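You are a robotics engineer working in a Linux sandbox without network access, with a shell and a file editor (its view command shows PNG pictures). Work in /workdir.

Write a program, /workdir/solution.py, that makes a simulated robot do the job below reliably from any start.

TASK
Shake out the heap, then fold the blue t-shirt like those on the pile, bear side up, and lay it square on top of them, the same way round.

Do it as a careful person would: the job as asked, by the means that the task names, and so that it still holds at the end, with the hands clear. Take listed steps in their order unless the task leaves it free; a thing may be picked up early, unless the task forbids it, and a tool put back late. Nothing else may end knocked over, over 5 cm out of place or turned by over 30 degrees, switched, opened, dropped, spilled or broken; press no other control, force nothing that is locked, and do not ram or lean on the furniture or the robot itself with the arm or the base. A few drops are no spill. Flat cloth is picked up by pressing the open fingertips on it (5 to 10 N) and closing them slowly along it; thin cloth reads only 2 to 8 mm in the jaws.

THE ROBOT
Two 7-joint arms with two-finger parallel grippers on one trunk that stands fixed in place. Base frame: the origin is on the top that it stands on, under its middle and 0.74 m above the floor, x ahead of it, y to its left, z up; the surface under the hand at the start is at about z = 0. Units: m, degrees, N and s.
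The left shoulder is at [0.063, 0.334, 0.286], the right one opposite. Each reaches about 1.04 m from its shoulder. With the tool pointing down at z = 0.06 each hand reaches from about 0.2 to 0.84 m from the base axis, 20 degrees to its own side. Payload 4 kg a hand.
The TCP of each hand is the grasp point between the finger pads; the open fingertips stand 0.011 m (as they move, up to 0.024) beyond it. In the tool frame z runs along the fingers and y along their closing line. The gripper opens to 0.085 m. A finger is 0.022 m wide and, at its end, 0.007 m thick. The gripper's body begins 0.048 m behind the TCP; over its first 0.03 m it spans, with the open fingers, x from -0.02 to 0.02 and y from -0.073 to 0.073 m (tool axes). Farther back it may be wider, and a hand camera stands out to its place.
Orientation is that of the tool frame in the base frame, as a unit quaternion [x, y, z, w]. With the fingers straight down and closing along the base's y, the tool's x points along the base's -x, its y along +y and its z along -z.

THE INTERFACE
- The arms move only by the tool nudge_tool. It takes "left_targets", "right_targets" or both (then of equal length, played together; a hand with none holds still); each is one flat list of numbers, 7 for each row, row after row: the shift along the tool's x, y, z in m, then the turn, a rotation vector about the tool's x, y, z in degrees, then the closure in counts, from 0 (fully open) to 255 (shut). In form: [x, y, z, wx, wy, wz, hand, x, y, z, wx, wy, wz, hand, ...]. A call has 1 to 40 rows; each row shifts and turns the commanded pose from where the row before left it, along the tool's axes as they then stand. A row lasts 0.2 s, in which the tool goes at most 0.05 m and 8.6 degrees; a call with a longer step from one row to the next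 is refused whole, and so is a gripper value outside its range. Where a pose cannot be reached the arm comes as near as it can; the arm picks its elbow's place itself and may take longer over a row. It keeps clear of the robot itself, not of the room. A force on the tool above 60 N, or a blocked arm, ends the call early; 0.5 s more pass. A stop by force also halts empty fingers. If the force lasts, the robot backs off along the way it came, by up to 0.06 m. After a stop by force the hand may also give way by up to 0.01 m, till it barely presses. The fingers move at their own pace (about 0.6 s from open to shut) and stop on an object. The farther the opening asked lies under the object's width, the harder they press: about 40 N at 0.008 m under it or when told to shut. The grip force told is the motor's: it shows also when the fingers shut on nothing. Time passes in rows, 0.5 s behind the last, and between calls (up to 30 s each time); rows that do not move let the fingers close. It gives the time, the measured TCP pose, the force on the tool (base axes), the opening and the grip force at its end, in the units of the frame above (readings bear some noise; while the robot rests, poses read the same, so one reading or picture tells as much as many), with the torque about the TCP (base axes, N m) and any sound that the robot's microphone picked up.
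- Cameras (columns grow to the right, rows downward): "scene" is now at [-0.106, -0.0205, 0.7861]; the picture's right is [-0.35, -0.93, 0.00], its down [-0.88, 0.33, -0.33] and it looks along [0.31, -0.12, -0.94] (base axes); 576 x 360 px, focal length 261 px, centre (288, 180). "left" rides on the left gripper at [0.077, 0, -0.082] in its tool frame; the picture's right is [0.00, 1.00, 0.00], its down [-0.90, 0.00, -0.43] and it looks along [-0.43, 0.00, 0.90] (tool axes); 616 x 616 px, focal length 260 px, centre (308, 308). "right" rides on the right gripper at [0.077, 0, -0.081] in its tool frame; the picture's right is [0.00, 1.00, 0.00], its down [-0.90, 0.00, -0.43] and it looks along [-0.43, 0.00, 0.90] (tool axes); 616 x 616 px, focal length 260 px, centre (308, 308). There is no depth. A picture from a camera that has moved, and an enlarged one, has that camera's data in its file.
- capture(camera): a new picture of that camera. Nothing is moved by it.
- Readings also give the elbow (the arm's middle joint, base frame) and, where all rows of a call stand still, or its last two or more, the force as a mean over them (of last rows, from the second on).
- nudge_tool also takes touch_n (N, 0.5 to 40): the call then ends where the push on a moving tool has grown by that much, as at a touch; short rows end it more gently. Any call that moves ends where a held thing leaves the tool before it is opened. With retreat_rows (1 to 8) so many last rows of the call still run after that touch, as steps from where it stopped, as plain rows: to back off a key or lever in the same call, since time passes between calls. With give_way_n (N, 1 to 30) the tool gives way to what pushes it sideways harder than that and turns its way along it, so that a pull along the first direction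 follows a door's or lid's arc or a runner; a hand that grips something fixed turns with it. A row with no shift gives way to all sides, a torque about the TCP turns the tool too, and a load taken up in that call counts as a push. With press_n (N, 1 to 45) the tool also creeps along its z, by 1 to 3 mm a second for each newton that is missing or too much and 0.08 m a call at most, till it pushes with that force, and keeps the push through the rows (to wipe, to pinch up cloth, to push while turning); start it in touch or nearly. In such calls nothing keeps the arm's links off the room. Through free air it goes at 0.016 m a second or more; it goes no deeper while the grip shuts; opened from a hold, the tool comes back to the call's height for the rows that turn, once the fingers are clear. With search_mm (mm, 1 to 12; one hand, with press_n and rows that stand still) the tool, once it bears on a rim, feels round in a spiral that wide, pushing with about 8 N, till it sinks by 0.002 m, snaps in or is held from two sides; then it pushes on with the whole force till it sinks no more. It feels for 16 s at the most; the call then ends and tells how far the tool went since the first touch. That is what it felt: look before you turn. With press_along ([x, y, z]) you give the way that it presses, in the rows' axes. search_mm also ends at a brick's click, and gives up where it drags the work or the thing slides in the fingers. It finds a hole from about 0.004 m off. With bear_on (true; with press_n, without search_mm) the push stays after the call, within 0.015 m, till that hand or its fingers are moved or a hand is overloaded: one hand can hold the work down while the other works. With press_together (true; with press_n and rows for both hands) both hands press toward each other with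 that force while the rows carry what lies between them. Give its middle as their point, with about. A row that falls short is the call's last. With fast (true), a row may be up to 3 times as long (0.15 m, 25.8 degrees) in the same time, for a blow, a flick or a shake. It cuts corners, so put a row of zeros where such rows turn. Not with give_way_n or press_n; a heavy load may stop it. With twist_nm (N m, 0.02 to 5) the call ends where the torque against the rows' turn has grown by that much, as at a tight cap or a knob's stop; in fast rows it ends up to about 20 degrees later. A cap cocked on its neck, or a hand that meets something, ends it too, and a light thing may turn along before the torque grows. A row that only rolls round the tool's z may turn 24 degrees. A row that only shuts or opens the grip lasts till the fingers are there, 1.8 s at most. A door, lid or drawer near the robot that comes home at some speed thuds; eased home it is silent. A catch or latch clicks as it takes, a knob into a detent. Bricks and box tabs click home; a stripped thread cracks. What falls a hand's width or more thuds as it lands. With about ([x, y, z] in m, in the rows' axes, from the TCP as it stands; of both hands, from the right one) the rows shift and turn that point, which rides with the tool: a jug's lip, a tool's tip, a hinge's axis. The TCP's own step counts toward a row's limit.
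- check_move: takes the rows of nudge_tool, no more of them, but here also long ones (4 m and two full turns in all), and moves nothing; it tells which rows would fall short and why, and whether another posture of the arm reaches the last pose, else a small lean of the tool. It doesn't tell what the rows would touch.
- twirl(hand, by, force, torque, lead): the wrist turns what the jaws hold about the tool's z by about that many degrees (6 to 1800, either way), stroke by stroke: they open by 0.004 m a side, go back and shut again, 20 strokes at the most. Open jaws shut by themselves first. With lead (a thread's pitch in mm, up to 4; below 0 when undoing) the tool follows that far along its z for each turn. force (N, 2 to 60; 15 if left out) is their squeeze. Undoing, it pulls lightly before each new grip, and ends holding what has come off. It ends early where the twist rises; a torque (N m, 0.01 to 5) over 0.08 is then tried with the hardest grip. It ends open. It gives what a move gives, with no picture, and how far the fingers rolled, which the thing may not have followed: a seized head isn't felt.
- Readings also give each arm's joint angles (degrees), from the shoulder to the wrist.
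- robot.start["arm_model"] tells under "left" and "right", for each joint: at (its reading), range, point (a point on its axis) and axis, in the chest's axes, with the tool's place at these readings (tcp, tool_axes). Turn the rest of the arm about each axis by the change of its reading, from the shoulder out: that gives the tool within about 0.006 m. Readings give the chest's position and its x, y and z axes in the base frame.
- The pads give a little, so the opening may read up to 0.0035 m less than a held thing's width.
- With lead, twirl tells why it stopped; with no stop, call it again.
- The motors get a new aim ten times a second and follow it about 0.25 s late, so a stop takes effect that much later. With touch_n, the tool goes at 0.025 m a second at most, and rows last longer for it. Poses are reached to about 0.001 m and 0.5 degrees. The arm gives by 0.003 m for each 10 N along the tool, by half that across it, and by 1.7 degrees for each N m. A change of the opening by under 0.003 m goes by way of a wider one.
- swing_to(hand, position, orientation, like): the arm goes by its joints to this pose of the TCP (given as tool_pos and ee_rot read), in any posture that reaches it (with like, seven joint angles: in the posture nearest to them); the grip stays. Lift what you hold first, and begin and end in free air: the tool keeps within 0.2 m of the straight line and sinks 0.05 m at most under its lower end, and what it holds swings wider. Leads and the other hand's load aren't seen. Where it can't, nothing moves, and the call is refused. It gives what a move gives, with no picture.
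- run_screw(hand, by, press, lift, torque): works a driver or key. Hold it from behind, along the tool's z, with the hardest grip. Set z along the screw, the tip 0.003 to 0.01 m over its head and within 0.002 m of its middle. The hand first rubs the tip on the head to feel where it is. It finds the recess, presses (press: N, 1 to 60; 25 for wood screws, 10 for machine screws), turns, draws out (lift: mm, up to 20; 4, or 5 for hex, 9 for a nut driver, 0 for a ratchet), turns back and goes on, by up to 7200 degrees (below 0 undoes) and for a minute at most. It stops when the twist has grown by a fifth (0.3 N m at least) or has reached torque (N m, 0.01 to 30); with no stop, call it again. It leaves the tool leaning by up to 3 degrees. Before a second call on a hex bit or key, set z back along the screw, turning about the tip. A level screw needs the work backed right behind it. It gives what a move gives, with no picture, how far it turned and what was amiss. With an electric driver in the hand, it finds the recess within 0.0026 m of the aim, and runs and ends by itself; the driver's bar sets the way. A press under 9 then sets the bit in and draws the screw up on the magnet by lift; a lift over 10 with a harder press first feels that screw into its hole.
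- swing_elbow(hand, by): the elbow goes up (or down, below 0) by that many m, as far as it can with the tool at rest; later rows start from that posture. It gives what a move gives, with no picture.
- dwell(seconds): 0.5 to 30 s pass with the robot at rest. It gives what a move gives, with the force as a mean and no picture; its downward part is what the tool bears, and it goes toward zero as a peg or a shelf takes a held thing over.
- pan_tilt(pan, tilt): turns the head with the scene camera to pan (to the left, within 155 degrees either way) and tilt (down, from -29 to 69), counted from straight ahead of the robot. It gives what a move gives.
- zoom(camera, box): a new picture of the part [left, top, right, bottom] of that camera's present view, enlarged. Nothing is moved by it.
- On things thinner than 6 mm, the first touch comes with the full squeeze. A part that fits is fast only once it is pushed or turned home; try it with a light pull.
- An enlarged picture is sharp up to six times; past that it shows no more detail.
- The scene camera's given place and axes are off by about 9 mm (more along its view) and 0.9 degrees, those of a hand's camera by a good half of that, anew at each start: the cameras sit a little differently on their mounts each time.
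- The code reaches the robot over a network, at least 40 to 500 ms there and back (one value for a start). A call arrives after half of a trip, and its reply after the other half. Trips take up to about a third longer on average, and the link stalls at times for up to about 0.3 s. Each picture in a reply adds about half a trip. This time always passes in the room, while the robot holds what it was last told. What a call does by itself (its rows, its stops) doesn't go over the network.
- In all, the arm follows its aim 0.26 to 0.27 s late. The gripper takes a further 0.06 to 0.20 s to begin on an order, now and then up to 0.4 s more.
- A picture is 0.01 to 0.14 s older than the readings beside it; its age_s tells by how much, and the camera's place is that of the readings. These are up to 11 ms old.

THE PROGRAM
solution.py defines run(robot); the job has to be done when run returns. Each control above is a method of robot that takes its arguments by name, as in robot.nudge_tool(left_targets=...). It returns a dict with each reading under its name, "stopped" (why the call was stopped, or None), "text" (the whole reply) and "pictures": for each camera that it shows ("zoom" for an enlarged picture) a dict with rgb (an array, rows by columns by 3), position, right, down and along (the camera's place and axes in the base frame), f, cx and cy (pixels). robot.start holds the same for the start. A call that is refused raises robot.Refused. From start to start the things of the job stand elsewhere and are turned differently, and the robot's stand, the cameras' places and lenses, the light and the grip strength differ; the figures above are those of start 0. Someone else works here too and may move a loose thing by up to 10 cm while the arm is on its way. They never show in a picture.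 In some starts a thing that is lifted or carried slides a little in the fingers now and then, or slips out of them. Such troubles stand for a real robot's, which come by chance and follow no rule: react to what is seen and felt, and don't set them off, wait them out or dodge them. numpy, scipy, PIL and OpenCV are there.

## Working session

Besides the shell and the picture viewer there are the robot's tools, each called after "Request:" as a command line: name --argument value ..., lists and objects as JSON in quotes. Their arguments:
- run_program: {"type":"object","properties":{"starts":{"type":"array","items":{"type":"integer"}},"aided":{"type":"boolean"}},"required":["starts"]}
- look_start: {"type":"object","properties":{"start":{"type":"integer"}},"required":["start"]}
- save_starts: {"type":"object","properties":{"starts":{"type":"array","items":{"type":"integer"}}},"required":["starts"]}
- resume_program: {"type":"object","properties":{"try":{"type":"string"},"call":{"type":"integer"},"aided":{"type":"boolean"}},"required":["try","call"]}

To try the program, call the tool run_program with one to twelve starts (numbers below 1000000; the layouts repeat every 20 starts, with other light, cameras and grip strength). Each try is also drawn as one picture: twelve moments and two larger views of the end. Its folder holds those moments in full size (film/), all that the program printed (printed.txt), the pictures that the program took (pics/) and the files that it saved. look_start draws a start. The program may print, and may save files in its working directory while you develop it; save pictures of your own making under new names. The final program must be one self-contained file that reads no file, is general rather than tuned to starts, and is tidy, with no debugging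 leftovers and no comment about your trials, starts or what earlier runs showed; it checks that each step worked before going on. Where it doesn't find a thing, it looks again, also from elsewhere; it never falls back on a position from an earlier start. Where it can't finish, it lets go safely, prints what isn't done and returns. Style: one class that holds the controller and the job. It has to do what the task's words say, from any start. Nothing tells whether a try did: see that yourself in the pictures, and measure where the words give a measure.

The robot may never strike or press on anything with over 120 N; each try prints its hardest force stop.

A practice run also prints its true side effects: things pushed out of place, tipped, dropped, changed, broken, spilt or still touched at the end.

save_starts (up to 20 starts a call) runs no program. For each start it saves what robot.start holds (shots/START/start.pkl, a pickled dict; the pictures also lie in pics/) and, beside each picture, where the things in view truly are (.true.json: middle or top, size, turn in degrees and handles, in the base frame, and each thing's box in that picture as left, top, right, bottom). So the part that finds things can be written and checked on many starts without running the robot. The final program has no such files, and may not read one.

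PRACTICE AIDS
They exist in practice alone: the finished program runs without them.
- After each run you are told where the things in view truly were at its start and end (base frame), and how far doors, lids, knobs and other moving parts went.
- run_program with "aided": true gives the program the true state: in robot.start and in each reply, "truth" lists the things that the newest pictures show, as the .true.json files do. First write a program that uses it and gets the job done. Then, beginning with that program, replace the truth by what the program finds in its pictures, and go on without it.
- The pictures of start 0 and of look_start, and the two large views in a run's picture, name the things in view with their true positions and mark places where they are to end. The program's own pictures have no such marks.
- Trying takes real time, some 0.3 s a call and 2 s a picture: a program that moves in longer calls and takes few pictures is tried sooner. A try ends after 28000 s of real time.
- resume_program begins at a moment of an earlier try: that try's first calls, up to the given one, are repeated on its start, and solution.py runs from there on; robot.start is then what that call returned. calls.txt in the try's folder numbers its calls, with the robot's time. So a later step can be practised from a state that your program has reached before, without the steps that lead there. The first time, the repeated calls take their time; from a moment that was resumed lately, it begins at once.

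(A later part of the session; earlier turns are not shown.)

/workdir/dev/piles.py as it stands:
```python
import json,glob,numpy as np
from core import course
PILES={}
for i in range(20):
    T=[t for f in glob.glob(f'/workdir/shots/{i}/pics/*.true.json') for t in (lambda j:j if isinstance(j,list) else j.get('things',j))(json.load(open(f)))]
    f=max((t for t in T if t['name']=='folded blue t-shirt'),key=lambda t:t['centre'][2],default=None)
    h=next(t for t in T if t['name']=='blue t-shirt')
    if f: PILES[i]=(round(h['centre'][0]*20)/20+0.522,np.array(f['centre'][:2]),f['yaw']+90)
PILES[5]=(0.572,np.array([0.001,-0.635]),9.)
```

```bash
cd /workdir; cat /tmp/a5.py; wc -l src/*; cat build.sh
```

```text
import sys,re; sys.path.insert(0,'/workdir/dev')
from maps import *
from fake import *
from piles import PILES
class Dk(ShirtFolder):
    def swing(s,h,e):
        L=np.linspace(s.joints(h),e,10); M=s.margins(h,L,s.balls(h,L)); s.out+=f' {h[0]} d{np.degrees(np.abs(e-L[0]).max()):.0f} shelf {M[0,[0,1,-1]]} wall {M[1,[0,-1]]} rest {M[2:].min():.3f}'; s.state[h+'_joint angles']=np.degrees(e)
for i in range(20):
    b=Dk(Fake(i)); b.wall=PILES[i][0]; b.out=''
    for h in HANDS: b.duck(h)
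    print(i,b.out)
b=make(); b.note=lambda *a:0
for d in sorted(glob.glob('/workdir/runs/020_start*')):
    out=[]
    for l in open(d+'/log.txt'):
        m=re.match(r'\[(\d+)\] zoom.*fold_up',l)
        if m:
            D=load(f'{d}/map{int(m.group(1)):03d}.pkl'); sh=dict(mask=D['mask'],bear=D['bear'],outline=outline_of(D['mask']),middle=GRID[D['mask']].mean(0))
            t=[t for t in D['truth'] if t['name']=='blue t-shirt'][0]
            try: r='P' if b.folded(sh) else b.sides_folded(sh)[0]
            except Trouble: r='X'
            out.append(f'{m.group(1)}:{r}'+(f"({D['mask'].sum()*4e-6:.3f} {t['lies_open']})" if r==0 else ''))
    print(d[-7:],*out)
  170 src/00_head.py
  471 src/20_motion.py
  214 src/30_vision.py
  159 src/40_handle.py
  270 src/50_job.py
    5 src/init.txt
 1289 total
#!/bin/bash
# usage: build.sh [experiment file]; without one the final program is built
cd /workdir
python3 - "$@" <<'P'
import sys,glob,pickle
s=''.join(open(f).read() for f in sorted(glob.glob('src/[0-8]*.py')))
try: init=open('src/init.txt').read()
except FileNotFoundError: init=''
s=s.replace('#INIT\n',init).rstrip('\n')+'\n'
open('dev/core.py','w').write(s)
if len(sys.argv)>1:
    s+=open('dev/devtools.py').read().replace('__ARM__',repr(pickle.load(open('shots/0/start.pkl','rb'))['arm_model']))+''.join(open(f).read() for f in sys.argv[1:])
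else: s+='\n\ndef run(robot):\n    ShirtFolder(robot).run()\n'
open('solution.py','w').write(s)
compile(s,'solution.py','exec')
P
```

```bash
cd /workdir; cat src/00_head.py src/init.txt src/20_motion.py
```

```text
"""Shake out a crumpled t-shirt, fold it like those on the pile and stack it on them."""
import contextlib
import itertools

import cv2
import numpy as np
from scipy import interpolate, ndimage, optimize
from scipy.spatial.transform import Rotation

LEFT, RIGHT = HANDS = ("left", "right")
OTHER = {LEFT: RIGHT, RIGHT: LEFT}
SIDE = {LEFT: 1, RIGHT: -1}
UP = np.array([0.0, 0.0, 1.0])
OPEN, AJAR, LOOSE, SHUT = 0, 140, 180, 255
FINGERTIP = 0.023  # how far the nearly shut fingers stand out beyond the TCP

WIDTH, LENGTH = 0.312, 0.425  # of the flat shirt's body
PILE_WIDTH, PILE_LENGTH, PILE_TOP = 0.189, 0.229, 0.051
FLAP = (WIDTH - PILE_WIDTH) / 2  # how much of each side is folded in
TAB = 0.026  # how much of an edge the jaws take in
HANG = 0.44  # the height from which the shirt hangs clear of the table

# The shelf that overhangs the table: how far it stands out of the wall, and its underside.
SHELF_DEPTH, SHELF_Z = 0.30, 0.645
# The box round the handle of the door beside the table, x counted from the wall.
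DOOR_HANDLE = np.array([(-0.07, 0.55, 0.28), (0.1, 1.0, 0.33)])
# Balls that wrap an arm: (from joint, to joint, share of the way, radius) ...
ARM_BALLS = [(0, 1, -0.7, 0.05), (0, 1, 0.0, 0.05), (0, 1, 1.0, 0.075),
             (1, 3, 0.25, 0.06), (1, 3, 0.45, 0.052), (1, 3, 0.65, 0.052), (1, 3, 0.83, 0.062),
             (1, 3, 1.0, 0.07), (3, 5, 0.2, 0.06), (3, 5, 0.4, 0.052), (3, 5, 0.6, 0.045),
             (3, 5, 0.8, 0.046), (3, 5, 1.0, 0.052), (5, 6, 0.4, 0.045), (5, 6, 0.8, 0.042)]
# ... and its gripper with the cameras: (x, y, z from the fingertips in tool axes, radius).
HAND_BALLS = np.array([(0, 0, -0.158, 0.043), (0, 0, -0.108, 0.04), (0.05, 0.025, -0.173, 0.028),
                       (0.05, -0.025, -0.173, 0.028), (0.08, 0, -0.115, 0.026),
                       (-0.052, 0, -0.138, 0.026), (0, 0.03, -0.078, 0.026),
                       (0, -0.03, -0.078, 0.026), (0, 0, -0.035, 0.016)])
RADII = np.r_[[ball[3] for ball in ARM_BALLS], HAND_BALLS[:, 3]]
# The post that carries the head, with its foot plate: (x, y, z, radius).
POST = np.array([(0, 0, 0.03, 0.055), (0.05, 0, 0.09, 0.04), (-0.06, 0, 0.08, 0.05)]
                + [(-0.02 * i, 0, 0.12 + 0.09 * i, 0.05) for i in range(8)]
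                + [(-0.14, 0, 0.86, 0.13)])

# Maps of the table are indexed [x, y]: their cell size, first cell and shape.
CELL, ORIGIN, MAP_SHAPE = 0.002, np.array([-0.26, -0.9]), (560, 780)
GRID = ORIGIN + CELL * np.moveaxis(np.indices(MAP_SHAPE), 0, -1)


class Trouble(Exception):
    """A step did not work out."""


class NoRoom(Trouble):
    """A step was not begun, because the arms have no room for it."""


def unit(vector):
    return np.asarray(vector, float) / np.linalg.norm(vector)


def at(place, z):
    """The point at height z over a place on the table."""
    return np.array([place[0], place[1], z], float)


def course(degrees):
    return np.array([np.cos(np.radians(degrees)), np.sin(np.radians(degrees))])


def bearing(vector):
    return float(np.degrees(np.arctan2(vector[1], vector[0])))


def wrap(degrees):
    return (degrees + 180) % 360 - 180


def spot(frame, along, across):
    """A place given along, and to the left of, a frame (origin, direction) on the table."""
    origin, (x, y) = frame
    return origin + np.multiply.outer(along, [x, y]) + np.multiply.outer(across, [-y, x])


def within(frame, places):
    """How far places lie along, and to the left of, a frame."""
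    origin, (x, y) = frame
    return (places - origin) @ [x, y], (places - origin) @ [-y, x]


def aim(heading, lean=0.0, roll=0.0):
    """Tool axes with the fingers leaned from straight down toward a heading.

    With no roll the hand's camera is on the heading's side and the jaws close across it.
    """
    turn = Rotation.from_euler("ZYZ", [heading, -lean, roll], degrees=True)
    return turn.as_matrix() @ np.diag([1.0, -1.0, -1.0])


def rotation(vectors):
    """Rotation matrices for an array of rotation vectors."""
    turns = Rotation.from_rotvec(np.reshape(vectors, (-1, 3)))
    return turns.as_matrix().reshape(*np.shape(vectors), 3)


def turn_between(start, end):
    """Rotation vector, in the axes of start, that turns start into end."""
    return Rotation.from_matrix(np.swapaxes(start, -1, -2) @ end).as_rotvec()


def project(picture, points):
    rays = np.asarray(points) - picture["position"]
    depth = np.maximum(rays @ picture["along"], 1e-6)
    return np.stack([picture["cx"] + picture["f"] * (rays @ picture["right"]) / depth,
                     picture["cy"] + picture["f"] * (rays @ picture["down"]) / depth], -1)


def colours_at(picture, points):
    """What a picture shows at a 2-D array of points; black where they are out of view."""
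    pixels = np.clip(project(picture, points) - 0.5, -9, 9999).astype(np.float32)
    return cv2.remap(np.ascontiguousarray(picture["rgb"]), pixels, None, cv2.INTER_LINEAR)


def from_above(picture, z=0.0):
    return colours_at(picture, np.dstack([GRID, np.full(MAP_SHAPE, z)]))


def sample(field, places):
    cells = np.moveaxis((np.asarray(places) - ORIGIN) / CELL, -1, 0)
    return ndimage.map_coordinates(field, cells, output=float, order=1, mode="nearest")


def disc(radius):
    return cv2.getStructuringElement(cv2.MORPH_ELLIPSE, (2 * radius + 1, 2 * radius + 1))


def morph(mask, operation, radius):
    return cv2.morphologyEx(mask.astype(np.uint8), operation, disc(radius)) > 0


def largest(mask):
    labels, count = ndimage.label(mask)
    return labels == 1 + np.bincount(labels.ravel())[1:].argmax() if count else mask


def resample(polygon, step):
    """Evenly spaced points round a closed polygon."""
    closed = np.vstack([polygon, polygon[:1]])
    length = np.r_[0, np.cumsum(np.linalg.norm(np.diff(closed, axis=0), axis=1))]
    marks = np.arange(0, length[-1], step)
    return np.stack([np.interp(marks, length, column) for column in closed.T], 1)


def outline_of(mask):
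    """The rim of a mask as places 4 mm apart, counter-clockwise."""
    rims, _ = cv2.findContours(mask.astype(np.uint8), cv2.RETR_EXTERNAL, cv2.CHAIN_APPROX_NONE)
    rim = ORIGIN + CELL * max(rims, key=len)[:, 0, ::-1]
    if cv2.contourArea(rim.astype(np.float32), oriented=True) < 0:
        rim = rim[::-1]
    return resample(ndimage.gaussian_filter1d(rim, 1.0, axis=0, mode="wrap"), 0.004)


def corners_of(outline):
    """The points that stick out of an outline: (tip, direction into the cloth, sharpness)."""
    ahead, behind = (np.roll(outline, shift, 0) - outline for shift in (-7, 7))
    bend = np.degrees(np.arctan2(behind[:, 1] * ahead[:, 0] - behind[:, 0] * ahead[:, 1],
                                 -(ahead * behind).sum(1)))
    peaks = (bend == ndimage.maximum_filter1d(bend, 13, mode="wrap")) & (bend > 35)
    return [(outline[k], unit(unit(ahead[k]) + unit(behind[k])), bend[k])
            for k in np.flatnonzero(peaks)]


        self.mount = np.zeros(6)
        self.wood = None
        self.pile = None
        self.lane = 0.0
        self.reached_pile = False
class ShirtFolder:
    """The controller of both arms and the job that they do."""

    def __init__(self, robot):
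        self.robot = robot
        self.state = dict(robot.start)
        self.arms = {hand: self.arm_model(hand) for hand in HANDS}
        self.goal = {hand: self.measured(hand) for hand in HANDS}
        self.grip = {hand: OPEN for hand in HANDS}
        self.random = np.random.default_rng(0)
        self.wall = None
#INIT

    # ------------------------------------------------------------------ readings

    def call(self, name, **arguments):
        try:
            reply = getattr(self.robot, name)(**arguments)
        except self.robot.Refused as refusal:
            raise Trouble(f"{name} was refused: {refusal}") from refusal
        self.state.update(reply)
        return reply

    def measured(self, hand):
        """A hand's pose. Here and throughout, that is its fingertips' place and its tool axes."""
        axes = Rotation.from_quat(self.state[hand + "_ee_rot"]).as_matrix()
        return self.state[hand + "_tool_pos"] + FINGERTIP * axes[:, 2], axes

    def joints(self, hand):
        return np.radians(self.state[hand + "_joint angles"])

    def holds(self, hand):
        return self.grip[hand] == SHUT and self.state[hand + "_gripper_width"] > 0.0008

    # ------------------------------------------------------------------ kinematics

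    def arm_model(self, hand):
        model, chest = self.state["arm_model"][hand], np.array(self.state["chest position"])
        axes = np.array([unit(axis) for axis in model["axis"]])
        cross = np.array([np.cross(np.eye(3), axis) for axis in axes])
        tool = Rotation.from_matrix(np.transpose(model["tool_axes"])).as_matrix()
        return dict(at=np.radians(model["at"]), range=np.radians(model["range"]).T, axes=axes,
                    cross=cross, points=model["point"] + chest, tool=tool,
                    tip=model["tcp"] + chest + FINGERTIP * tool[:, 2])

    def forward(self, hand, postures):
        """Fingertips, tool axes, joint points and joint axes for rows of joint angles."""
        arm = self.arms[hand]
        change = (postures - arm["at"])[..., None, None]
        turns = (np.eye(3) + np.sin(change) * arm["cross"]
                 + (1 - np.cos(change)) * (arm["cross"] @ arm["cross"]))
        turn, shift = np.tile(np.eye(3), (len(postures), 1, 1)), 0.0
        points, axes = [], []
        for joint, point in enumerate(arm["points"]):
            points.append(turn @ point + shift)
            axes.append(turn @ arm["axes"][joint])
            turn = turn @ turns[:, joint]
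            shift = points[-1] - turn @ point
        return turn @ arm["tip"] + shift, turn @ arm["tool"], np.stack(points, 1), np.stack(axes, 1)

    def inverse(self, hand, postures, pose, rounds):
        """Bring postures to a pose with the least joint motion, as the arm does; tell the miss."""
        for _ in range(rounds):
            place, tool, points, axes = self.forward(hand, postures)
            error = np.c_[pose[0] - place,
                          Rotation.from_matrix(pose[1] @ tool.swapaxes(1, 2)).as_rotvec()]
            slope = np.concatenate([np.cross(axes, place[:, None] - points), axes], 2)
            normal = slope.swapaxes(1, 2) @ slope + 1e-4 * np.eye(6)
            step = (slope @ np.linalg.solve(normal, error[..., None]))[..., 0]
            postures = postures + step / np.maximum(1, np.abs(step).max(1, keepdims=True) / 0.4)
        return postures, np.abs(error).max(1)

    def postures_for(self, hand, pose):
        """Many different postures that reach a pose, all with the shoulder bent forward."""
        low, high = self.arms[hand]["range"]
        seeds = np.vstack([self.joints(hand), self.random.uniform(low, high, (250, 7))])
        found, miss = self.inverse(hand, seeds, pose, 30)
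        found = found[miss < 0.003]
        for joint in (1, 3):
            found[found[:, joint] < 0] = self.mirrored(found[found[:, joint] < 0], joint)
        found = np.radians(wrap(np.degrees(np.vstack([found, self.mirrored(found, 5)]))))
        if len(found):
            found = self.inverse(hand, found, pose, 4)[0]
        found = found[((found > low) & (found < high)).all(1) & self.bent(found)]
        return found[np.unique(np.round(found / 0.25), axis=0, return_index=True)[1]]

    @staticmethod
    def bent(postures):
        """Whether shoulder and wrist are far enough from straight for a swing to end there."""
        return (np.abs(postures[..., 1]) > 0.15) & (np.abs(postures[..., 5]) > 0.5)

    @staticmethod
    def mirrored(postures, joint):
        """The same arm shapes with one hinge bent the other way round."""
        postures = postures.copy()
        postures[:, joint] *= -1
        postures[:, [joint - 1, joint + 1]] += np.pi
        return postures

    def balls(self, hand, postures):
        place, tool, points, _ = self.forward(hand, postures.reshape(-1, 7))
        arm = [points[:, a] + share * (points[:, b] - points[:, a]) for a, b, share, _ in ARM_BALLS]
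        gripper = place[:, None] + HAND_BALLS[:, :3] @ tool.swapaxes(1, 2)
        return np.concatenate([np.stack(arm, 1), gripper], 1).reshape(*postures.shape[:-1], -1, 3)

    @staticmethod
    def gap(balls, radii, others, other_radii):
        square = ((balls ** 2).sum(-1)[..., :, None] + (others ** 2).sum(-1)[..., None, :]
                  - 2 * balls @ others.swapaxes(-1, -2))
        return (np.sqrt(np.abs(square)) - radii[:, None] - other_radii).min((-1, -2))

    def shelf_gaps(self, balls):
        ahead, under = self.wall - SHELF_DEPTH - balls[..., 0], SHELF_Z - balls[..., 2]
        return (np.hypot(np.maximum(ahead, 0), np.maximum(under, 0))
                + np.minimum(np.maximum(ahead, under), 0) - RADII)

    def margins(self, hand, postures, balls, floor=0.0, berth=0.0):
        """Room to spare (m) from each of the furniture, the robot and the joints' limits.

        The hand is to stay above floor, and berth is added to the room kept from the robot.
        """
        low, high = self.arms[hand]["range"]
        height, wrist = balls[..., 2] - RADII, len(ARM_BALLS) - 3
        handle = balls - np.clip(balls, *(DOOR_HANDLE + [self.wall, 0, 0]))
        return np.array([
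            self.shelf_gaps(balls).min(-1) - 0.015,
            (self.wall - balls[..., 0] - RADII).min(-1) - 0.012,
            (np.linalg.norm(handle, axis=-1) - RADII).min(-1) - 0.012 - berth,
            (1.08 - np.abs(balls[..., 1]) - RADII).min(-1),
            (0.5 + balls[..., 0]).min(-1),
            height[..., 3:wrist + 1].min(-1) - 0.08,
            2 * (height[..., wrist:].min(-1) - floor) + 0.02,
            self.gap(balls, RADII, POST[:, :3], POST[:, 3]) - 0.01 - 2 * berth,
            self.gap(balls[..., wrist:, :], RADII[wrist:], balls[..., :6, :], RADII[:6])
            - 0.015 - berth,
            0.15 * (np.minimum(postures - low, high - postures).min(-1) - 0.05)])

    def arm_gap(self, balls, others):
        return self.gap(balls, RADII, others, RADII) - 0.015

    # ------------------------------------------------------------------ moves by the joints

    def route(self, hand, end, wanted):
        """Postures that lead through free air to the given one (a two-sided random tree).

        The way keeps the wanted margin, except close to an end that has less itself.
        """
        start = self.joints(hand)
        ends = np.array([start, end])
        other = self.balls(OTHER[hand], self.joints(OTHER[hand]))

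        def room(postures):
            balls = self.balls(hand, postures)
            return np.minimum(self.margins(hand, postures, balls, 0.11, wanted).min(0),
                              self.arm_gap(balls, other))

        def free(a, b):
            line = np.linspace(a, b, int(np.abs(b - a).max() / 0.05) + 2)
            asked = at_ends + 0.03 * np.abs(line[:, None] - ends).max(2)
            return (room(line) >= np.minimum(asked.min(1), wanted)).all()
< truncated lines 336-378 >
...re).tolist())
            self.goal[hand] = self.measured(hand)
            if reply["stopped"]:
                raise Trouble(reply["stopped"])
            if np.abs(self.balls(hand, self.joints(hand)) - self.balls(hand, posture)).max() > 0.055:
                raise Trouble(f"the {hand} arm took another posture")

    def travel(self, hand, end):
        for wanted in (0.025, 0.025, 0.025, 0.015, 0.015, 0.005):
            try:
                for posture in self.route(hand, end, wanted):
                    self.swing(hand, posture)
                return
            except Trouble as trouble:
                failure = trouble
        raise failure

    def duck(self, hand):
        """Draw an arm that stands close under the shelf away from it."""
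        def nearness(postures):
            balls = self.balls(hand, postures)
            rooms = np.vstack([self.shelf_gaps(balls).T, self.margins(hand, postures, balls, 0.11) - 0.02,
                               self.arm_gap(balls, self.balls(OTHER[hand], self.joints(OTHER[hand])))])
            return np.exp(-rooms / 0.02).sum(0)

        posture = start = self.joints(hand)
        for _ in range(40):
            if self.shelf_gaps(self.balls(hand, posture)).min() > 0.04:
                break
            posture = posture - 0.02 * unit(nearness(posture + 0.01 * np.eye(7)) - nearness(posture[None]))
        if posture is not start:
            self.swing(hand, posture)

    # ------------------------------------------------------------------ moves of the tools

    def spell_out(self, way):
        """Fill in a way, which is a list of stations {hand: (place, axes, closure)}.

        What is None or left out stays as it was. A station may also give its "pace", its
        least number of "rows", and how "stiff" the tools are against being leaned for room.
        """
        last = {hand: (*self.goal[hand], self.grip[hand])
                for hand in HANDS if any(hand in station for station in way)}
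        full = []
        for station in way:
            last = {hand: tuple(old if new is None else new for old, new in
                                itertools.zip_longest(last[hand], station.get(hand, ())))
                    for hand in last}
            full.append({**station, **last})
        return full

    @staticmethod
    def row_counts(way, pace):
        return [max(b.get("rows", 1), *(1 + int(max(
            np.linalg.norm(b[hand][0] - a[hand][0]) / b.get("pace", pace),
            np.linalg.norm(turn_between(a[hand][1], b[hand][1])) / np.radians(8)))
            for hand in HANDS if hand in b)) for a, b in zip(way, way[1:])]

    @staticmethod
    def rows_between(stations, counts):
        """Cut the legs between one hand's stations into so many rows each."""
        rows = [stations[0]]
        for a, b, count in zip(stations, stations[1:], counts):
            turn = turn_between(a[1], b[1])
            rows += [(a[0] + share * (b[0] - a[0]), a[1] @ rotation(share * turn),
                      a[2] + share * (b[2] - a[2])) for share in np.arange(1, count + 1) / count]
        return rows

    def rehearse(self, hand, postures, way, leans=None):
        """Play a way from several postures, each with its own leans of the tool at the stations.

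        Tell the postures passed, their balls and their margins, indexed [..., row, posture].
        """
        stations = [station[hand] for station in way]
        if leans is not None:
            stations = [(place, rotation(leans[:, k]) @ axes, grip)
                        for k, (place, axes, grip) in enumerate(stations)]
        postures = self.inverse(hand, postures, stations[0], 4)[0]
        passed, strain = [], []
        for row in self.rows_between(stations, self.row_counts(way, 0.045)):
            before, (postures, miss) = postures, self.inverse(hand, postures, row, 3)
            passed.append(postures)
            strain.append(np.maximum(8 * miss, 0.1 * np.abs(postures - before).max(1)))
        passed = np.array(passed)
        balls = self.balls(hand, passed)
        return passed, balls, np.vstack([self.margins(hand, passed, balls), [0.06 - np.array(strain)]])

    def refine(self, way, postures, under_way):
        """Lean the tools along a way till the arms have room: (least room, way, first postures).

        Unless the hands are under way already, the first station and the elbows may change too.
        """
        hands = list(postures)
        still = {hand: self.balls(hand, self.joints(hand)) for hand in HANDS}
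        stiff = np.array([station.get("stiff", (1, 1, 1)) for station in way])
        free = np.ones((len(hands), len(way) + 1, 3), bool)
        free[:, -1, 1:], free[:, -1, 0], free[:, 0] = False, not under_way, not under_way
        swivels = {}
        for index, hand in enumerate(hands):
            legs = np.diff([station[hand][0] for station in way], axis=0)
            free[index, 1:-1] = np.linalg.norm(legs, axis=1, keepdims=True) > 0.005
            (place,), _, (points,), (axes,) = self.forward(hand, postures[hand][None])
            swivels[hand] = np.linalg.svd(np.c_[np.cross(axes, place - points), axes])[0][:, -1]

        def judge(trials):
            values = np.zeros((len(trials), *free.shape))
            values[:, free] = trials
            balls, rooms, costs, results = dict(still), [], [], {}
            for index, hand in enumerate(hands):
                leans = values[:, index, :-1].cumsum(1)
                start = postures[hand] + values[:, index, -1, :1] * swivels[hand]
                passed, balls[hand], margins = self.rehearse(hand, start, way, leans)
                own = np.einsum("nki,kij->nkj", leans, [station[hand][1] for station in way])
                straight = np.maximum([0.25, 0.6] - np.abs(passed[0][:, [1, 5]]), 0)
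                costs += [0.015 * stiff * own, 0.015 * values[:, index], straight * (not under_way)]
                rooms.append(margins)
                results[hand] = leans, passed[0]
            rooms = np.vstack(rooms + [[self.arm_gap(*balls.values())]])[:, int(under_way):].T
            costs.append(np.maximum(0.03 - rooms, 0) ** 1.5 * 8)
            return np.hstack([cost.reshape(len(trials), -1) for cost in costs]), rooms.min((1, 2)), results

        best, pick = np.zeros(free.sum()), 0
        costs, room, results = judge(best[None])
        for _ in range(10 * bool(len(best))):
            if room[pick] > (0.008 if under_way else 0.018):
                break
            cost = costs[pick]
            slope = (judge(best + 0.02 * np.eye(len(best)))[0] - cost) / 0.02
            steps = [np.linalg.solve(slope @ slope.T + damping * np.eye(len(best)), slope @ cost)
                     for damping in np.geomspace(1e-4, 30, 9)]
            trials = best - [step / max(1, np.abs(step).max() / 0.6) for step in steps + [0 * best]]
            costs, room, results = judge(trials)
            pick = (costs ** 2).sum(1).argmin()
            best = trials[pick]
            if costs[pick] @ costs[pick] > 0.98 * cost @ cost:
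                break
        way = [dict(station, **{hand: (station[hand][0], rotation(leans[pick, k]) @ station[hand][1],
                                       station[hand][2]) for hand, (leans, _) in results.items()})
               for k, station in enumerate(way)]
        return room[pick], way, {hand: first[pick] for hand, (_, first) in results.items()}

    def openings(self, way):
        """The most promising sets of postures to begin a way from, each with its cost."""
        picks = {}
        for hand in HANDS:
            now = self.joints(hand)
            if hand not in way[0]:
                picks[hand] = [(0.0, self.balls(hand, now), {})]
                continue
            options = self.postures_for(hand, way[0][hand])
            if not len(options):
                return []
            _, balls, margins = self.rehearse(hand, options, way)
            costs = ((np.maximum(0.02 - margins, 0) ** 2).sum((0, 1))
                     + 0.0003 * np.abs(options - now).max(1) + 0.002 * (options[:, 5] * now[5] < 0))
            picks[hand] = [(costs[k], balls[:, k], {hand: options[k]}) for k in np.argsort(costs)[:8]]
        pairs = [(left[0] + right[0] + (np.maximum(0.02 - self.arm_gap(left[1], right[1]), 0) ** 2).sum(),
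                  {**left[2], **right[2]}) for left in picks[LEFT] for right in picks[RIGHT]]
        return sorted(pairs, key=lambda pair: pair[0])[:9:4]

    def plan(self, ways):
        """Of ways that serve alike, one that has room: (index, refined way, first postures)."""
        ways = [self.spell_out(way) for way in ways]
        starts = [(cost * (1 + rank) + 0.0003 * index, index, postures) for index, way in enumerate(ways)
                  for rank, (cost, postures) in enumerate(self.openings(way))]
        most, best = 0.0, None
        for _, index, postures in sorted(starts, key=lambda start: start[0])[:6]:
            room, way, postures = self.refine(ways[index], postures, False)
            if room > most:
                most, best = room, (index, way, postures)
            if room > 0.012:
                break
        if best is None:
            raise NoRoom("the arms have no room for the next move")
        return best

    def approach(self, ways):
        """Bring the empty hands to the start of one of the ways; tell its index and stations."""
        index, way, postures = self.plan(ways)
        order = sorted(postures, reverse=True, key=lambda hand: self.arm_gap(
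            self.balls(hand, postures[hand]), self.balls(OTHER[hand], self.joints(OTHER[hand]))))
        for hand in order:
            self.travel(hand, postures[hand])
            wanted, real = self.forward(hand, np.array([postures[hand], self.joints(hand)]))[2][:, 3]
            if abs(wanted[2] - real[2]) > max(0.008, 0.4 * np.linalg.norm(wanted - real)):
                self.call("swing_elbow", hand=hand, by=float(wanted[2] - real[2]))
        return index, [dict(station, **{hand: station[hand][:2] for hand in postures}) for station in way]

    @staticmethod
    def first_with_room(steps):
        """Do the first of the steps, each a method with its arguments, that the arms have room for."""
        for method, *arguments in steps:
            with contextlib.suppress(NoRoom):
                return method(*arguments)
        raise NoRoom("the arms have no room for the next move")

    def from_here(self, way):
        way = self.spell_out([{}, *way])
        return self.refine(way, {hand: self.joints(hand) for hand in HANDS if hand in way[0]}, True)

    def move(self, *way, pace=0.04, **options):
        """Play a way with the tools, after checking it for the whole of both arms."""
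        room, way, hands = self.from_here(way)
        if room < -0.01 and room < self.from_here([dict.fromkeys(hands, ())])[0] - 0.004:
            raise Trouble("the arms have no room to go on")
        counts = self.row_counts(way, pace)
        rows = {hand: self.rows_between([station[hand] for station in way], counts) for hand in hands}
        for first in range(0, sum(counts), 40):
            targets = {}
            for hand in hands:
                part = rows[hand][first:first + 41]
                targets[hand + "_targets"] = [
                    float(number) for a, b in zip(part, part[1:]) for number in
                    (*(b[0] - a[0] - FINGERTIP * (b[1] - a[1])[:, 2]) @ a[1],
                     *np.degrees(turn_between(a[1], b[1])), round(b[2]))]
                self.goal[hand], self.grip[hand] = part[-1][:2], round(part[-1][2])
            stopped = self.call("nudge_tool", **targets, **options)["stopped"]
            astray = [hand for hand in hands
                      if np.linalg.norm(self.measured(hand)[0] - self.goal[hand][0]) > 0.012]
            for hand in hands if stopped or options else astray:
                self.goal[hand] = self.measured(hand)
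            if stopped or (astray and not options):
                raise Trouble(stopped or f"the {astray[0]} hand fell short")

    def park(self, *hands):
        """Go beside the work and out of the head camera's view, the wrist bent as it is."""
        for hand in hands or HANDS:
            pose = np.array([self.wall - 0.22, 0.56 * SIDE[hand], 0.18]), aim(-135 * SIDE[hand])
            if np.linalg.norm(self.goal[hand][0] - pose[0]) > 0.03:
                now = self.joints(hand)
                rest = self.inverse(hand, np.radians([[-70.0, 65, -95, 100, 65, 90, 100]]), pose, 20)[0][0]
                if now[5] < 0:
                    rest[4:6] = rest[4] - np.pi, -rest[5]
                self.travel(hand, np.r_[rest[:6], np.clip(now[6], -2, 2)])

    def easy(self, hand, place, heading, partner=None, level=False):
        """A pose with the fingertips at a place, leaned no more than hand and wrist need to have room.

        The camera is toward the heading; level keeps both fingertips at one height, and
        partner is where the other hand is meanwhile.
        """
        toward = np.radians(heading + np.arange(0, 360, 180 if level else 10))[:, None]
        lean = np.radians(np.arange(0, 46 if level or place[2] < 0.06 else 92, 3))
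        turns = Rotation.from_rotvec(np.stack(np.broadcast_arrays(
            lean * np.sin(toward), -lean * np.cos(toward), 0), -1).reshape(-1, 3))
        axes = turns.as_matrix() @ aim(heading)
        model = np.vstack([HAND_BALLS, (0, 0, -0.243, 0.045), (0, 0, -0.333, 0.075)])
        balls, radii = place + model[:, :3] @ axes.swapaxes(1, 2), model[:, 3]
        wrist, shoulder = balls[:, -1], self.arms[hand]["points"][1]
        stretch = np.linalg.norm(wrist - shoulder, axis=1)
        columns = np.vstack([POST] + [(*arm["points"][1, :2], z, 0.065)
                                      for arm in self.arms.values() for z in (0.05, 0.15, 0.25)])
        lacks = [0.32 - stretch, stretch - 0.66, 8 * (stretch - 0.705), wrist[:, 2] - 0.535,
                 np.minimum(0.2 - wrist[:, 0], 0.5 - np.abs(wrist[:, 1])),
                 0.2 - np.linalg.norm((wrist - shoulder)[:, :2], axis=1),
                 3 * ((balls[..., 0] + radii).max(1) + 0.04 - self.wall),
                 3 * (0.008 - (balls[..., 2] - radii).min(1)),
                 2 * (0.05 - self.gap(balls, radii, columns[:, :3], columns[:, 3]))]
        if partner is not None:
            away = unit(unit((place - partner)[:2]) + [0, 0.7 * SIDE[hand] * (not level)])
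            lacks.append(0.06 - ((balls - (place + partner) / 2)[..., :2] @ away - radii).min(1))
        cost = ((np.maximum(lacks, 0) ** 2).sum(0) + 0.0006 * turns.magnitude() ** 2
                + 0.03 * place[2] * ((wrist[:, :2] - [0.4, 0.6 * SIDE[hand]]) ** 2).sum(1))
        return place, axes[cost.argmin()]

    def station(self, places, headings, level=False):
        return {hand: self.easy(hand, place, headings[hand], places.get(OTHER[hand]), level)
                for hand, place in places.items()}
```

```bash
cd /workdir; sed -n 158,206p src/20_motion.py; cat src/30_vision.py
```

```text
            line = np.linspace(a, b, int(np.abs(b - a).max() / 0.05) + 2)
            asked = at_ends + 0.03 * np.abs(line[:, None] - ends).max(2)
            return (room(line) >= np.minimum(asked.min(1), wanted)).all()

        def nearest(tree, posture):
            return min(tree, key=lambda path: np.linalg.norm(path[-1] - posture))

        at_ends = room(ends) - 0.008
        if free(start, end):
            return [end]
        trees, routes = ([[start]], [[end]]), []
        for attempt in range(2500):
            spread = self.random.normal(0, min(0.3 + attempt / 100, 1.5), 7)
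            target = start + self.random.random() * (end - start) + spread
            branch = nearest(trees[attempt % 2], target)
            step = target - branch[-1]
            new = branch[-1] + step / max(1, np.linalg.norm(step) / self.random.uniform(0.4, 2))
            if self.bent(new) and free(branch[-1], new):
                trees[attempt % 2].append(branch + [new])
                rest = nearest(trees[1 - attempt % 2], new)
                if free(new, rest[-1]):
                    routes.append((branch + [new] + rest[::-1])[::-1 if attempt % 2 else 1])
            if len(routes) >= 6:
                break
        if not routes:
            raise Trouble(f"the {hand} arm has no free way")
        path = min(routes, key=lambda way: np.abs(np.diff(way, axis=0)).max(1).sum())
        short, index = [], 0
        while index < len(path) - 1:
            index = next(k for k in range(len(path) - 1, index, -1)
                         if k == index + 1 or free(path[index], path[k]))
            short.append(path[index])
        return short

    def swing(self, hand, end):
        """Go straight in joint space, in pieces short enough to be played as they are."""
        posture = self.joints(hand)
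        line = np.linspace(posture, end, 60)[1:-1]
        line = np.vstack([line[self.bent(line)], end])
        while len(line):
            index = max((np.abs(line - posture)[:, :6].max(1) < 0.65).sum(), 1)
            posture, line = line[index - 1], line[index:]
            (place,), (tool,), _, _ = self.forward(hand, posture[None])
            reply = self.call("swing_to", hand=hand, position=(place - FINGERTIP * tool[:, 2]).tolist(),
                              orientation=Rotation.from_matrix(tool).as_quat().tolist(),
                              like=np.degrees(posture).tolist())
            self.goal[hand] = self.measured(hand)
            if reply["stopped"]:
                raise Trouble(reply["stopped"])
    # ------------------------------------------------------------------ seeing

    def corrected(self, picture, mount=None):
        """A head camera picture with the camera's true seat on its mount worked in."""
        mount = self.mount if mount is None else mount
        axes = np.array([picture["right"], picture["down"], picture["along"]]).T
        right, down, along = (axes @ Rotation.from_rotvec(mount[3:]).as_matrix()).T
        return dict(picture, position=picture["position"] + axes @ mount[:3],
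                    right=right, down=down, along=along)

    def capture(self, camera):
        return self.call("capture", camera=camera)["pictures"][camera]

    def close_up(self, points):
        """An enlarged head camera picture that holds all the points."""
        pixels = project(self.corrected(self.head), points)
        size = self.head["rgb"].shape[1::-1]
        box = [int(edge) for edge in np.r_[np.clip(pixels.min(0), 0, size),
                                           np.clip(pixels.max(0) + 1, 0, size)]]
        return self.corrected(self.call("zoom", camera="scene", box=box)["pictures"]["zoom"])

    @staticmethod
    def tints(rgb):
        """Blueness and redness, both independent of brightness."""
        red, green, blue = np.moveaxis(np.log(cv2.GaussianBlur(rgb.astype(np.float32), (0, 0), 0.8) + 5), -1, 0)
        return np.dstack([blue - red, red - 1.6 * green + 0.6 * blue])

    def wood_in(self, rgb, place):
        """The tints of the table round a place, as this camera sees them in this light."""
        tints = self.tints(rgb)[(np.linalg.norm(GRID - place, axis=-1) < 0.33) & rgb.all(-1)]
        return np.median(tints[tints[:, 0] < np.percentile(tints[:, 0], 10) + 0.25], axis=0)

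    def survey(self):
        """Learn the table's colour and find the wall; tell where the wood is bare."""
        self.head = self.capture("scene")
        rgb = from_above(self.corrected(self.head))
        self.wood = self.wood_in(rgb, (0.2, -0.1))
        bare = (self.tints(rgb)[..., 0] - self.wood[0] < 0.22) & rgb.all(-1)
        edge = bare[:-12] & bare[5:-7] & ~bare[6:-6] & ~bare[12:] & rgb.all(-1)[12:]
        ahead = GRID[6:-6, 0, 0]
        votes = ndimage.gaussian_filter1d(edge.sum(1) * 1.0 * (ahead > 0.4), 2.5)
        if votes.max() < 6:
            raise Trouble("the table's far edge is not to be seen")
        self.wall = float(ahead[votes.argmax()])
        return bare

    def sight_fingertips(self, hand):
        """Find a shut hand's fingertips in a close-up: (picture, their place, their pixel)."""
        tip, axes = self.measured(hand)
        picture = self.close_up(tip + 0.09 * np.vstack([np.eye(3), -np.eye(3)]))

        def block(half_x, half_y, start, end):
            corners = [tip + axes @ [x, y, z] for x in (-half_x, half_x)
                       for y in (-half_y, half_y) for z in (start, end)]
            hull = cv2.convexHull(np.round(16 * (project(picture, corners) - 0.5)).astype(np.int32))
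            return cv2.fillConvexPoly(np.zeros(red.shape, np.float32), hull, 1.0, shift=4)

        red = cv2.GaussianBlur(picture["rgb"][..., 0].astype(np.float32), (0, 0), 1)
        grey = (self.tints(picture["rgb"])[..., 0] - self.wood[0] - 0.1) / 0.15
        dark = np.clip(np.maximum((0.65 - red / np.median(red)) / 0.2, grey), 0, 1)
        pattern = 2 * block(0.011, 0.007, -0.023, 0.001) - block(0.017, 0.013, -0.019, 0.009)
        left, top, width, height = cv2.boundingRect((pattern != 0).astype(np.uint8))
        match = cv2.matchTemplate(dark, pattern[top:top + height, left:left + width], cv2.TM_CCORR)
        rows, columns = np.indices(match.shape)
        leeway = 0.05 * picture["f"] / np.linalg.norm(tip - picture["position"])
        match[np.hypot(columns - left, rows - top) > leeway] = 0
        row, column = np.unravel_index(match.argmax(), match.shape)
        return picture, tip, project(picture, tip) + [column - left, row - top]

    def calibrate(self, bare):
        """Find the head camera's seat by showing it the fingertips over bare wood."""
        spots = GRID[ndimage.distance_transform_edt(bare) * CELL > 0.1]
        sights = []
        far = self.wall - 0.13
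        for wishes in ([(far, 0.2), (far, -0.35)], [(0.18, 0.1), (0.3, -0.33)], [(0.4, 0.05), (0.4, -0.25)]):
            for hand, wish in zip(HANDS, wishes):
                place = spots[np.linalg.norm(spots - wish, axis=1).argmin()]
                ways = [[{hand: (at(place, z), aim(heading * SIDE[hand], 35)), "stiff": (2, 2, 2)}
                         for z in (0.125, 0.03)] for heading in (-85, -110)]
                try:
                    high, low = self.approach(ways)[1]
                    self.move({hand: (*high[hand], SHUT)}, low, {"rows": 3})
                except Trouble:
                    continue
                sights.append(self.sight_fingertips(hand))
                self.move(high)
        if len(sights) < 4:
            raise Trouble("the head camera could not be calibrated")

        def misses(mount):
            return np.concatenate([(project(self.corrected(picture, mount), tip) - pixel)
                                   / picture["f"] / 0.002 for picture, tip, pixel in sights])

        def residuals(mount):
            return np.r_[np.arcsinh(misses(mount)), mount / [0.01, 0.01, 0.015, 0.016, 0.016, 0.016]]

        self.mount = optimize.least_squares(residuals, np.zeros(6), x_scale=0.01).x
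        self.note("calibration", self.mount, misses(self.mount))

    def cloth_in(self, rgb, wood, allowed):
        """Masks of the largest piece of blue cloth and of its bear in a map."""
        blueness, redness = np.moveaxis(self.tints(rgb) - wood, -1, 0)
        core = morph((blueness > 0.77) & allowed & rgb.all(-1), cv2.MORPH_OPEN, 1)
        blue = morph(core, cv2.MORPH_DILATE, 2) & (blueness > 0.5)
        orange = morph((cv2.GaussianBlur(redness, (0, 0), 1.2) > 0.075) & (blueness < 0.4),
                       cv2.MORPH_OPEN, 2)
        near = ndimage.binary_fill_holes(morph(blue, cv2.MORPH_CLOSE, 30))
        mask = largest(ndimage.binary_fill_holes(morph(blue | orange & near, cv2.MORPH_CLOSE, 2)))
        return mask, orange & mask

    def shirt_in(self, rgb, wood, allowed):
        """The shape of the blue cloth in a map of the table."""
        mask, bear = self.cloth_in(rgb, wood, allowed)
        self.note_map(rgb, mask, bear)
        if mask.sum() * CELL ** 2 < 0.008:
            raise Trouble("the shirt is not to be seen")
        return dict(mask=mask, bear=bear, outline=outline_of(mask),
                    middle=GRID[mask].mean(0), area=mask.sum() * CELL ** 2)

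    def look(self):
        """Take the hands out of the way and map the shirt as it lies on the table."""
        self.park()
        picture = self.close_up([(x, y, 0) for x in (-0.08, self.wall + 0.02) for y in (-0.5, 0.38)])
        return self.shirt_in(from_above(picture, 0.004), self.wood, (GRID[..., 0] < self.wall + 0.03)
                             & (np.linalg.norm(GRID - self.pile[0], axis=-1) > 0.2))

    @staticmethod
    def packet_of(shirt):
        """A folded shirt with its size and its frame (middle, way to the collar); None without a bear."""
        solid = morph(shirt["mask"], cv2.MORPH_OPEN, 8)
        if solid.sum() * CELL ** 2 < 0.02 or shirt["bear"].sum() * CELL ** 2 < 0.002:
            return None
        hull = cv2.convexHull(outline_of(solid).astype(np.float32))[:, 0]
        middle, size, angle = cv2.minAreaRect(hull)
        quarters = round(wrap(bearing(middle - GRID[shirt["bear"]].mean(0)) - angle) / 90)
        return dict(shirt, outline=resample(hull, 0.004), size=np.roll(size, quarters),
                    frame=(np.array(middle), course(angle + 90 * quarters)))

    @staticmethod
    def body_of(shirt, width=WIDTH, laid_out=False):
        """The hem's middle and the way to the neck, if the lower body lies flat; else None.

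        Of a shirt that has been laid out it is known that the hem is toward the wall.
        """
        mask = shirt["mask"]
        depth = CELL * (ndimage.distance_transform_edt(mask) - ndimage.distance_transform_edt(~mask))
        rim = np.array([(0, across) for across in np.linspace(-0.42, 0.42, 16) * width]
                       + [(along, side * width / 2) for side in (1, -1)
                          for along in np.linspace(0.03, 0.18, 10)])

        def misses(pose):
            return sample(depth, spot((pose[:2], course(pose[2])), *rim.T))

        tips = [corner[0] for corner in corners_of(shirt["outline"])]
        guesses = [[*shirt["middle"] + [0.2, 0], 180]] if laid_out else [
            [*(a + b) / 2, bearing(b - a) + 90] for a, b in itertools.permutations(tips, 2)
            if abs(np.linalg.norm(b - a) - width) < 0.06
            and (shirt["middle"] - a) @ course(bearing(b - a) + 90) > 0.08]
        if not guesses:
            return None
        best = min((optimize.least_squares(misses, guess, loss="soft_l1", f_scale=0.006, x_scale=[0.01, 0.01, 3])
                    for guess in guesses), key=lambda fit: fit.cost)
        body = best.x[:2], course(best.x[2])
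        along, across = within(body, GRID)
        inside = (along > 0.012) & (along < 0.19) & (np.abs(across) < width / 2 - 0.015)
        beside = (along < 0.17) & ((along < -0.015) | (np.abs(across) > width / 2 + 0.02))
        amiss = ((inside & ~mask) | (beside & mask)).sum() * CELL ** 2
        return body if amiss < (0.003 if laid_out else 0.002) else None

    def look_hanging(self):
        """How far the shirt hangs down between the hands, and how much bear (m²) it shows."""
        left, right = (self.goal[hand][0] for hand in HANDS)
        drop = np.arange(0, left[2] + 0.06, CELL)
        across = np.linspace(left, right, int(np.linalg.norm(left - right) / CELL))
        plane = across - drop[:, None, None] * UP
        picture = self.close_up([plane[i, j] + offset for i in (0, -1) for j in (0, -1)
                                 for offset in ([0, 0.08, 0.05], [0, -0.08, 0])])
        mask, bear = self.cloth_in(colours_at(picture, plane), self.wood, True)
        if not mask.any():
            raise Trouble("nothing hangs between the hands")
        return drop[mask.any(1)].max(), bear[drop > 0.08].sum() * CELL ** 2

    def look_down(self, place, z, allowed=True):
        """Map the cloth round a place, at height z, with the right hand's camera."""
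        self.approach([[{RIGHT: (at(place - 0.09 * course(heading), 0.26), aim(heading, 30)),
                         "stiff": (3, 3, 1)}] for heading in (120, 150, 180, 210, 240)])
        self.move({RIGHT: (None, None, OPEN)}, {"rows": 3})
        rgb = from_above(self.capture(RIGHT), z)
        self.move({RIGHT: (None, None, LOOSE)})
        return self.shirt_in(rgb, self.wood_in(rgb, place + [0.08, 0.12]),
                             (np.linalg.norm(GRID - place, axis=-1) < 0.3) & allowed)

    def off_pile(self, margin):
        """The map's cells that are farther than a margin from the pile."""
        along, across = within(self.pile, GRID)
        return (np.abs(along) > PILE_LENGTH / 2 + margin) | (np.abs(across) > PILE_WIDTH / 2 + margin)

    def find_pile(self):
        """Measure the pile's middle and the way to its collar, from straight above it."""
        places = [np.array([self.wall - back, -0.57]) for back in (0.5, 0.3, 0.68)]
        for place in ([self.pile[0]] if self.pile else []) + places:
            for _ in range(3):
                seen = None
                with contextlib.suppress(Trouble):
                    seen = self.packet_of(self.look_down(place, PILE_TOP))
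                if seen is None:
                    break
                moved, place = np.linalg.norm(seen["frame"][0] - place), seen["frame"][0]
                self.note("pile", place, bearing(seen["frame"][1]), seen["size"])
                if moved < 0.04 and np.abs(seen["size"] - [PILE_LENGTH, PILE_WIDTH]).max() < 0.035:
                    self.pile = seen["frame"]
                    return
        raise Trouble("the pile is not to be seen")
```

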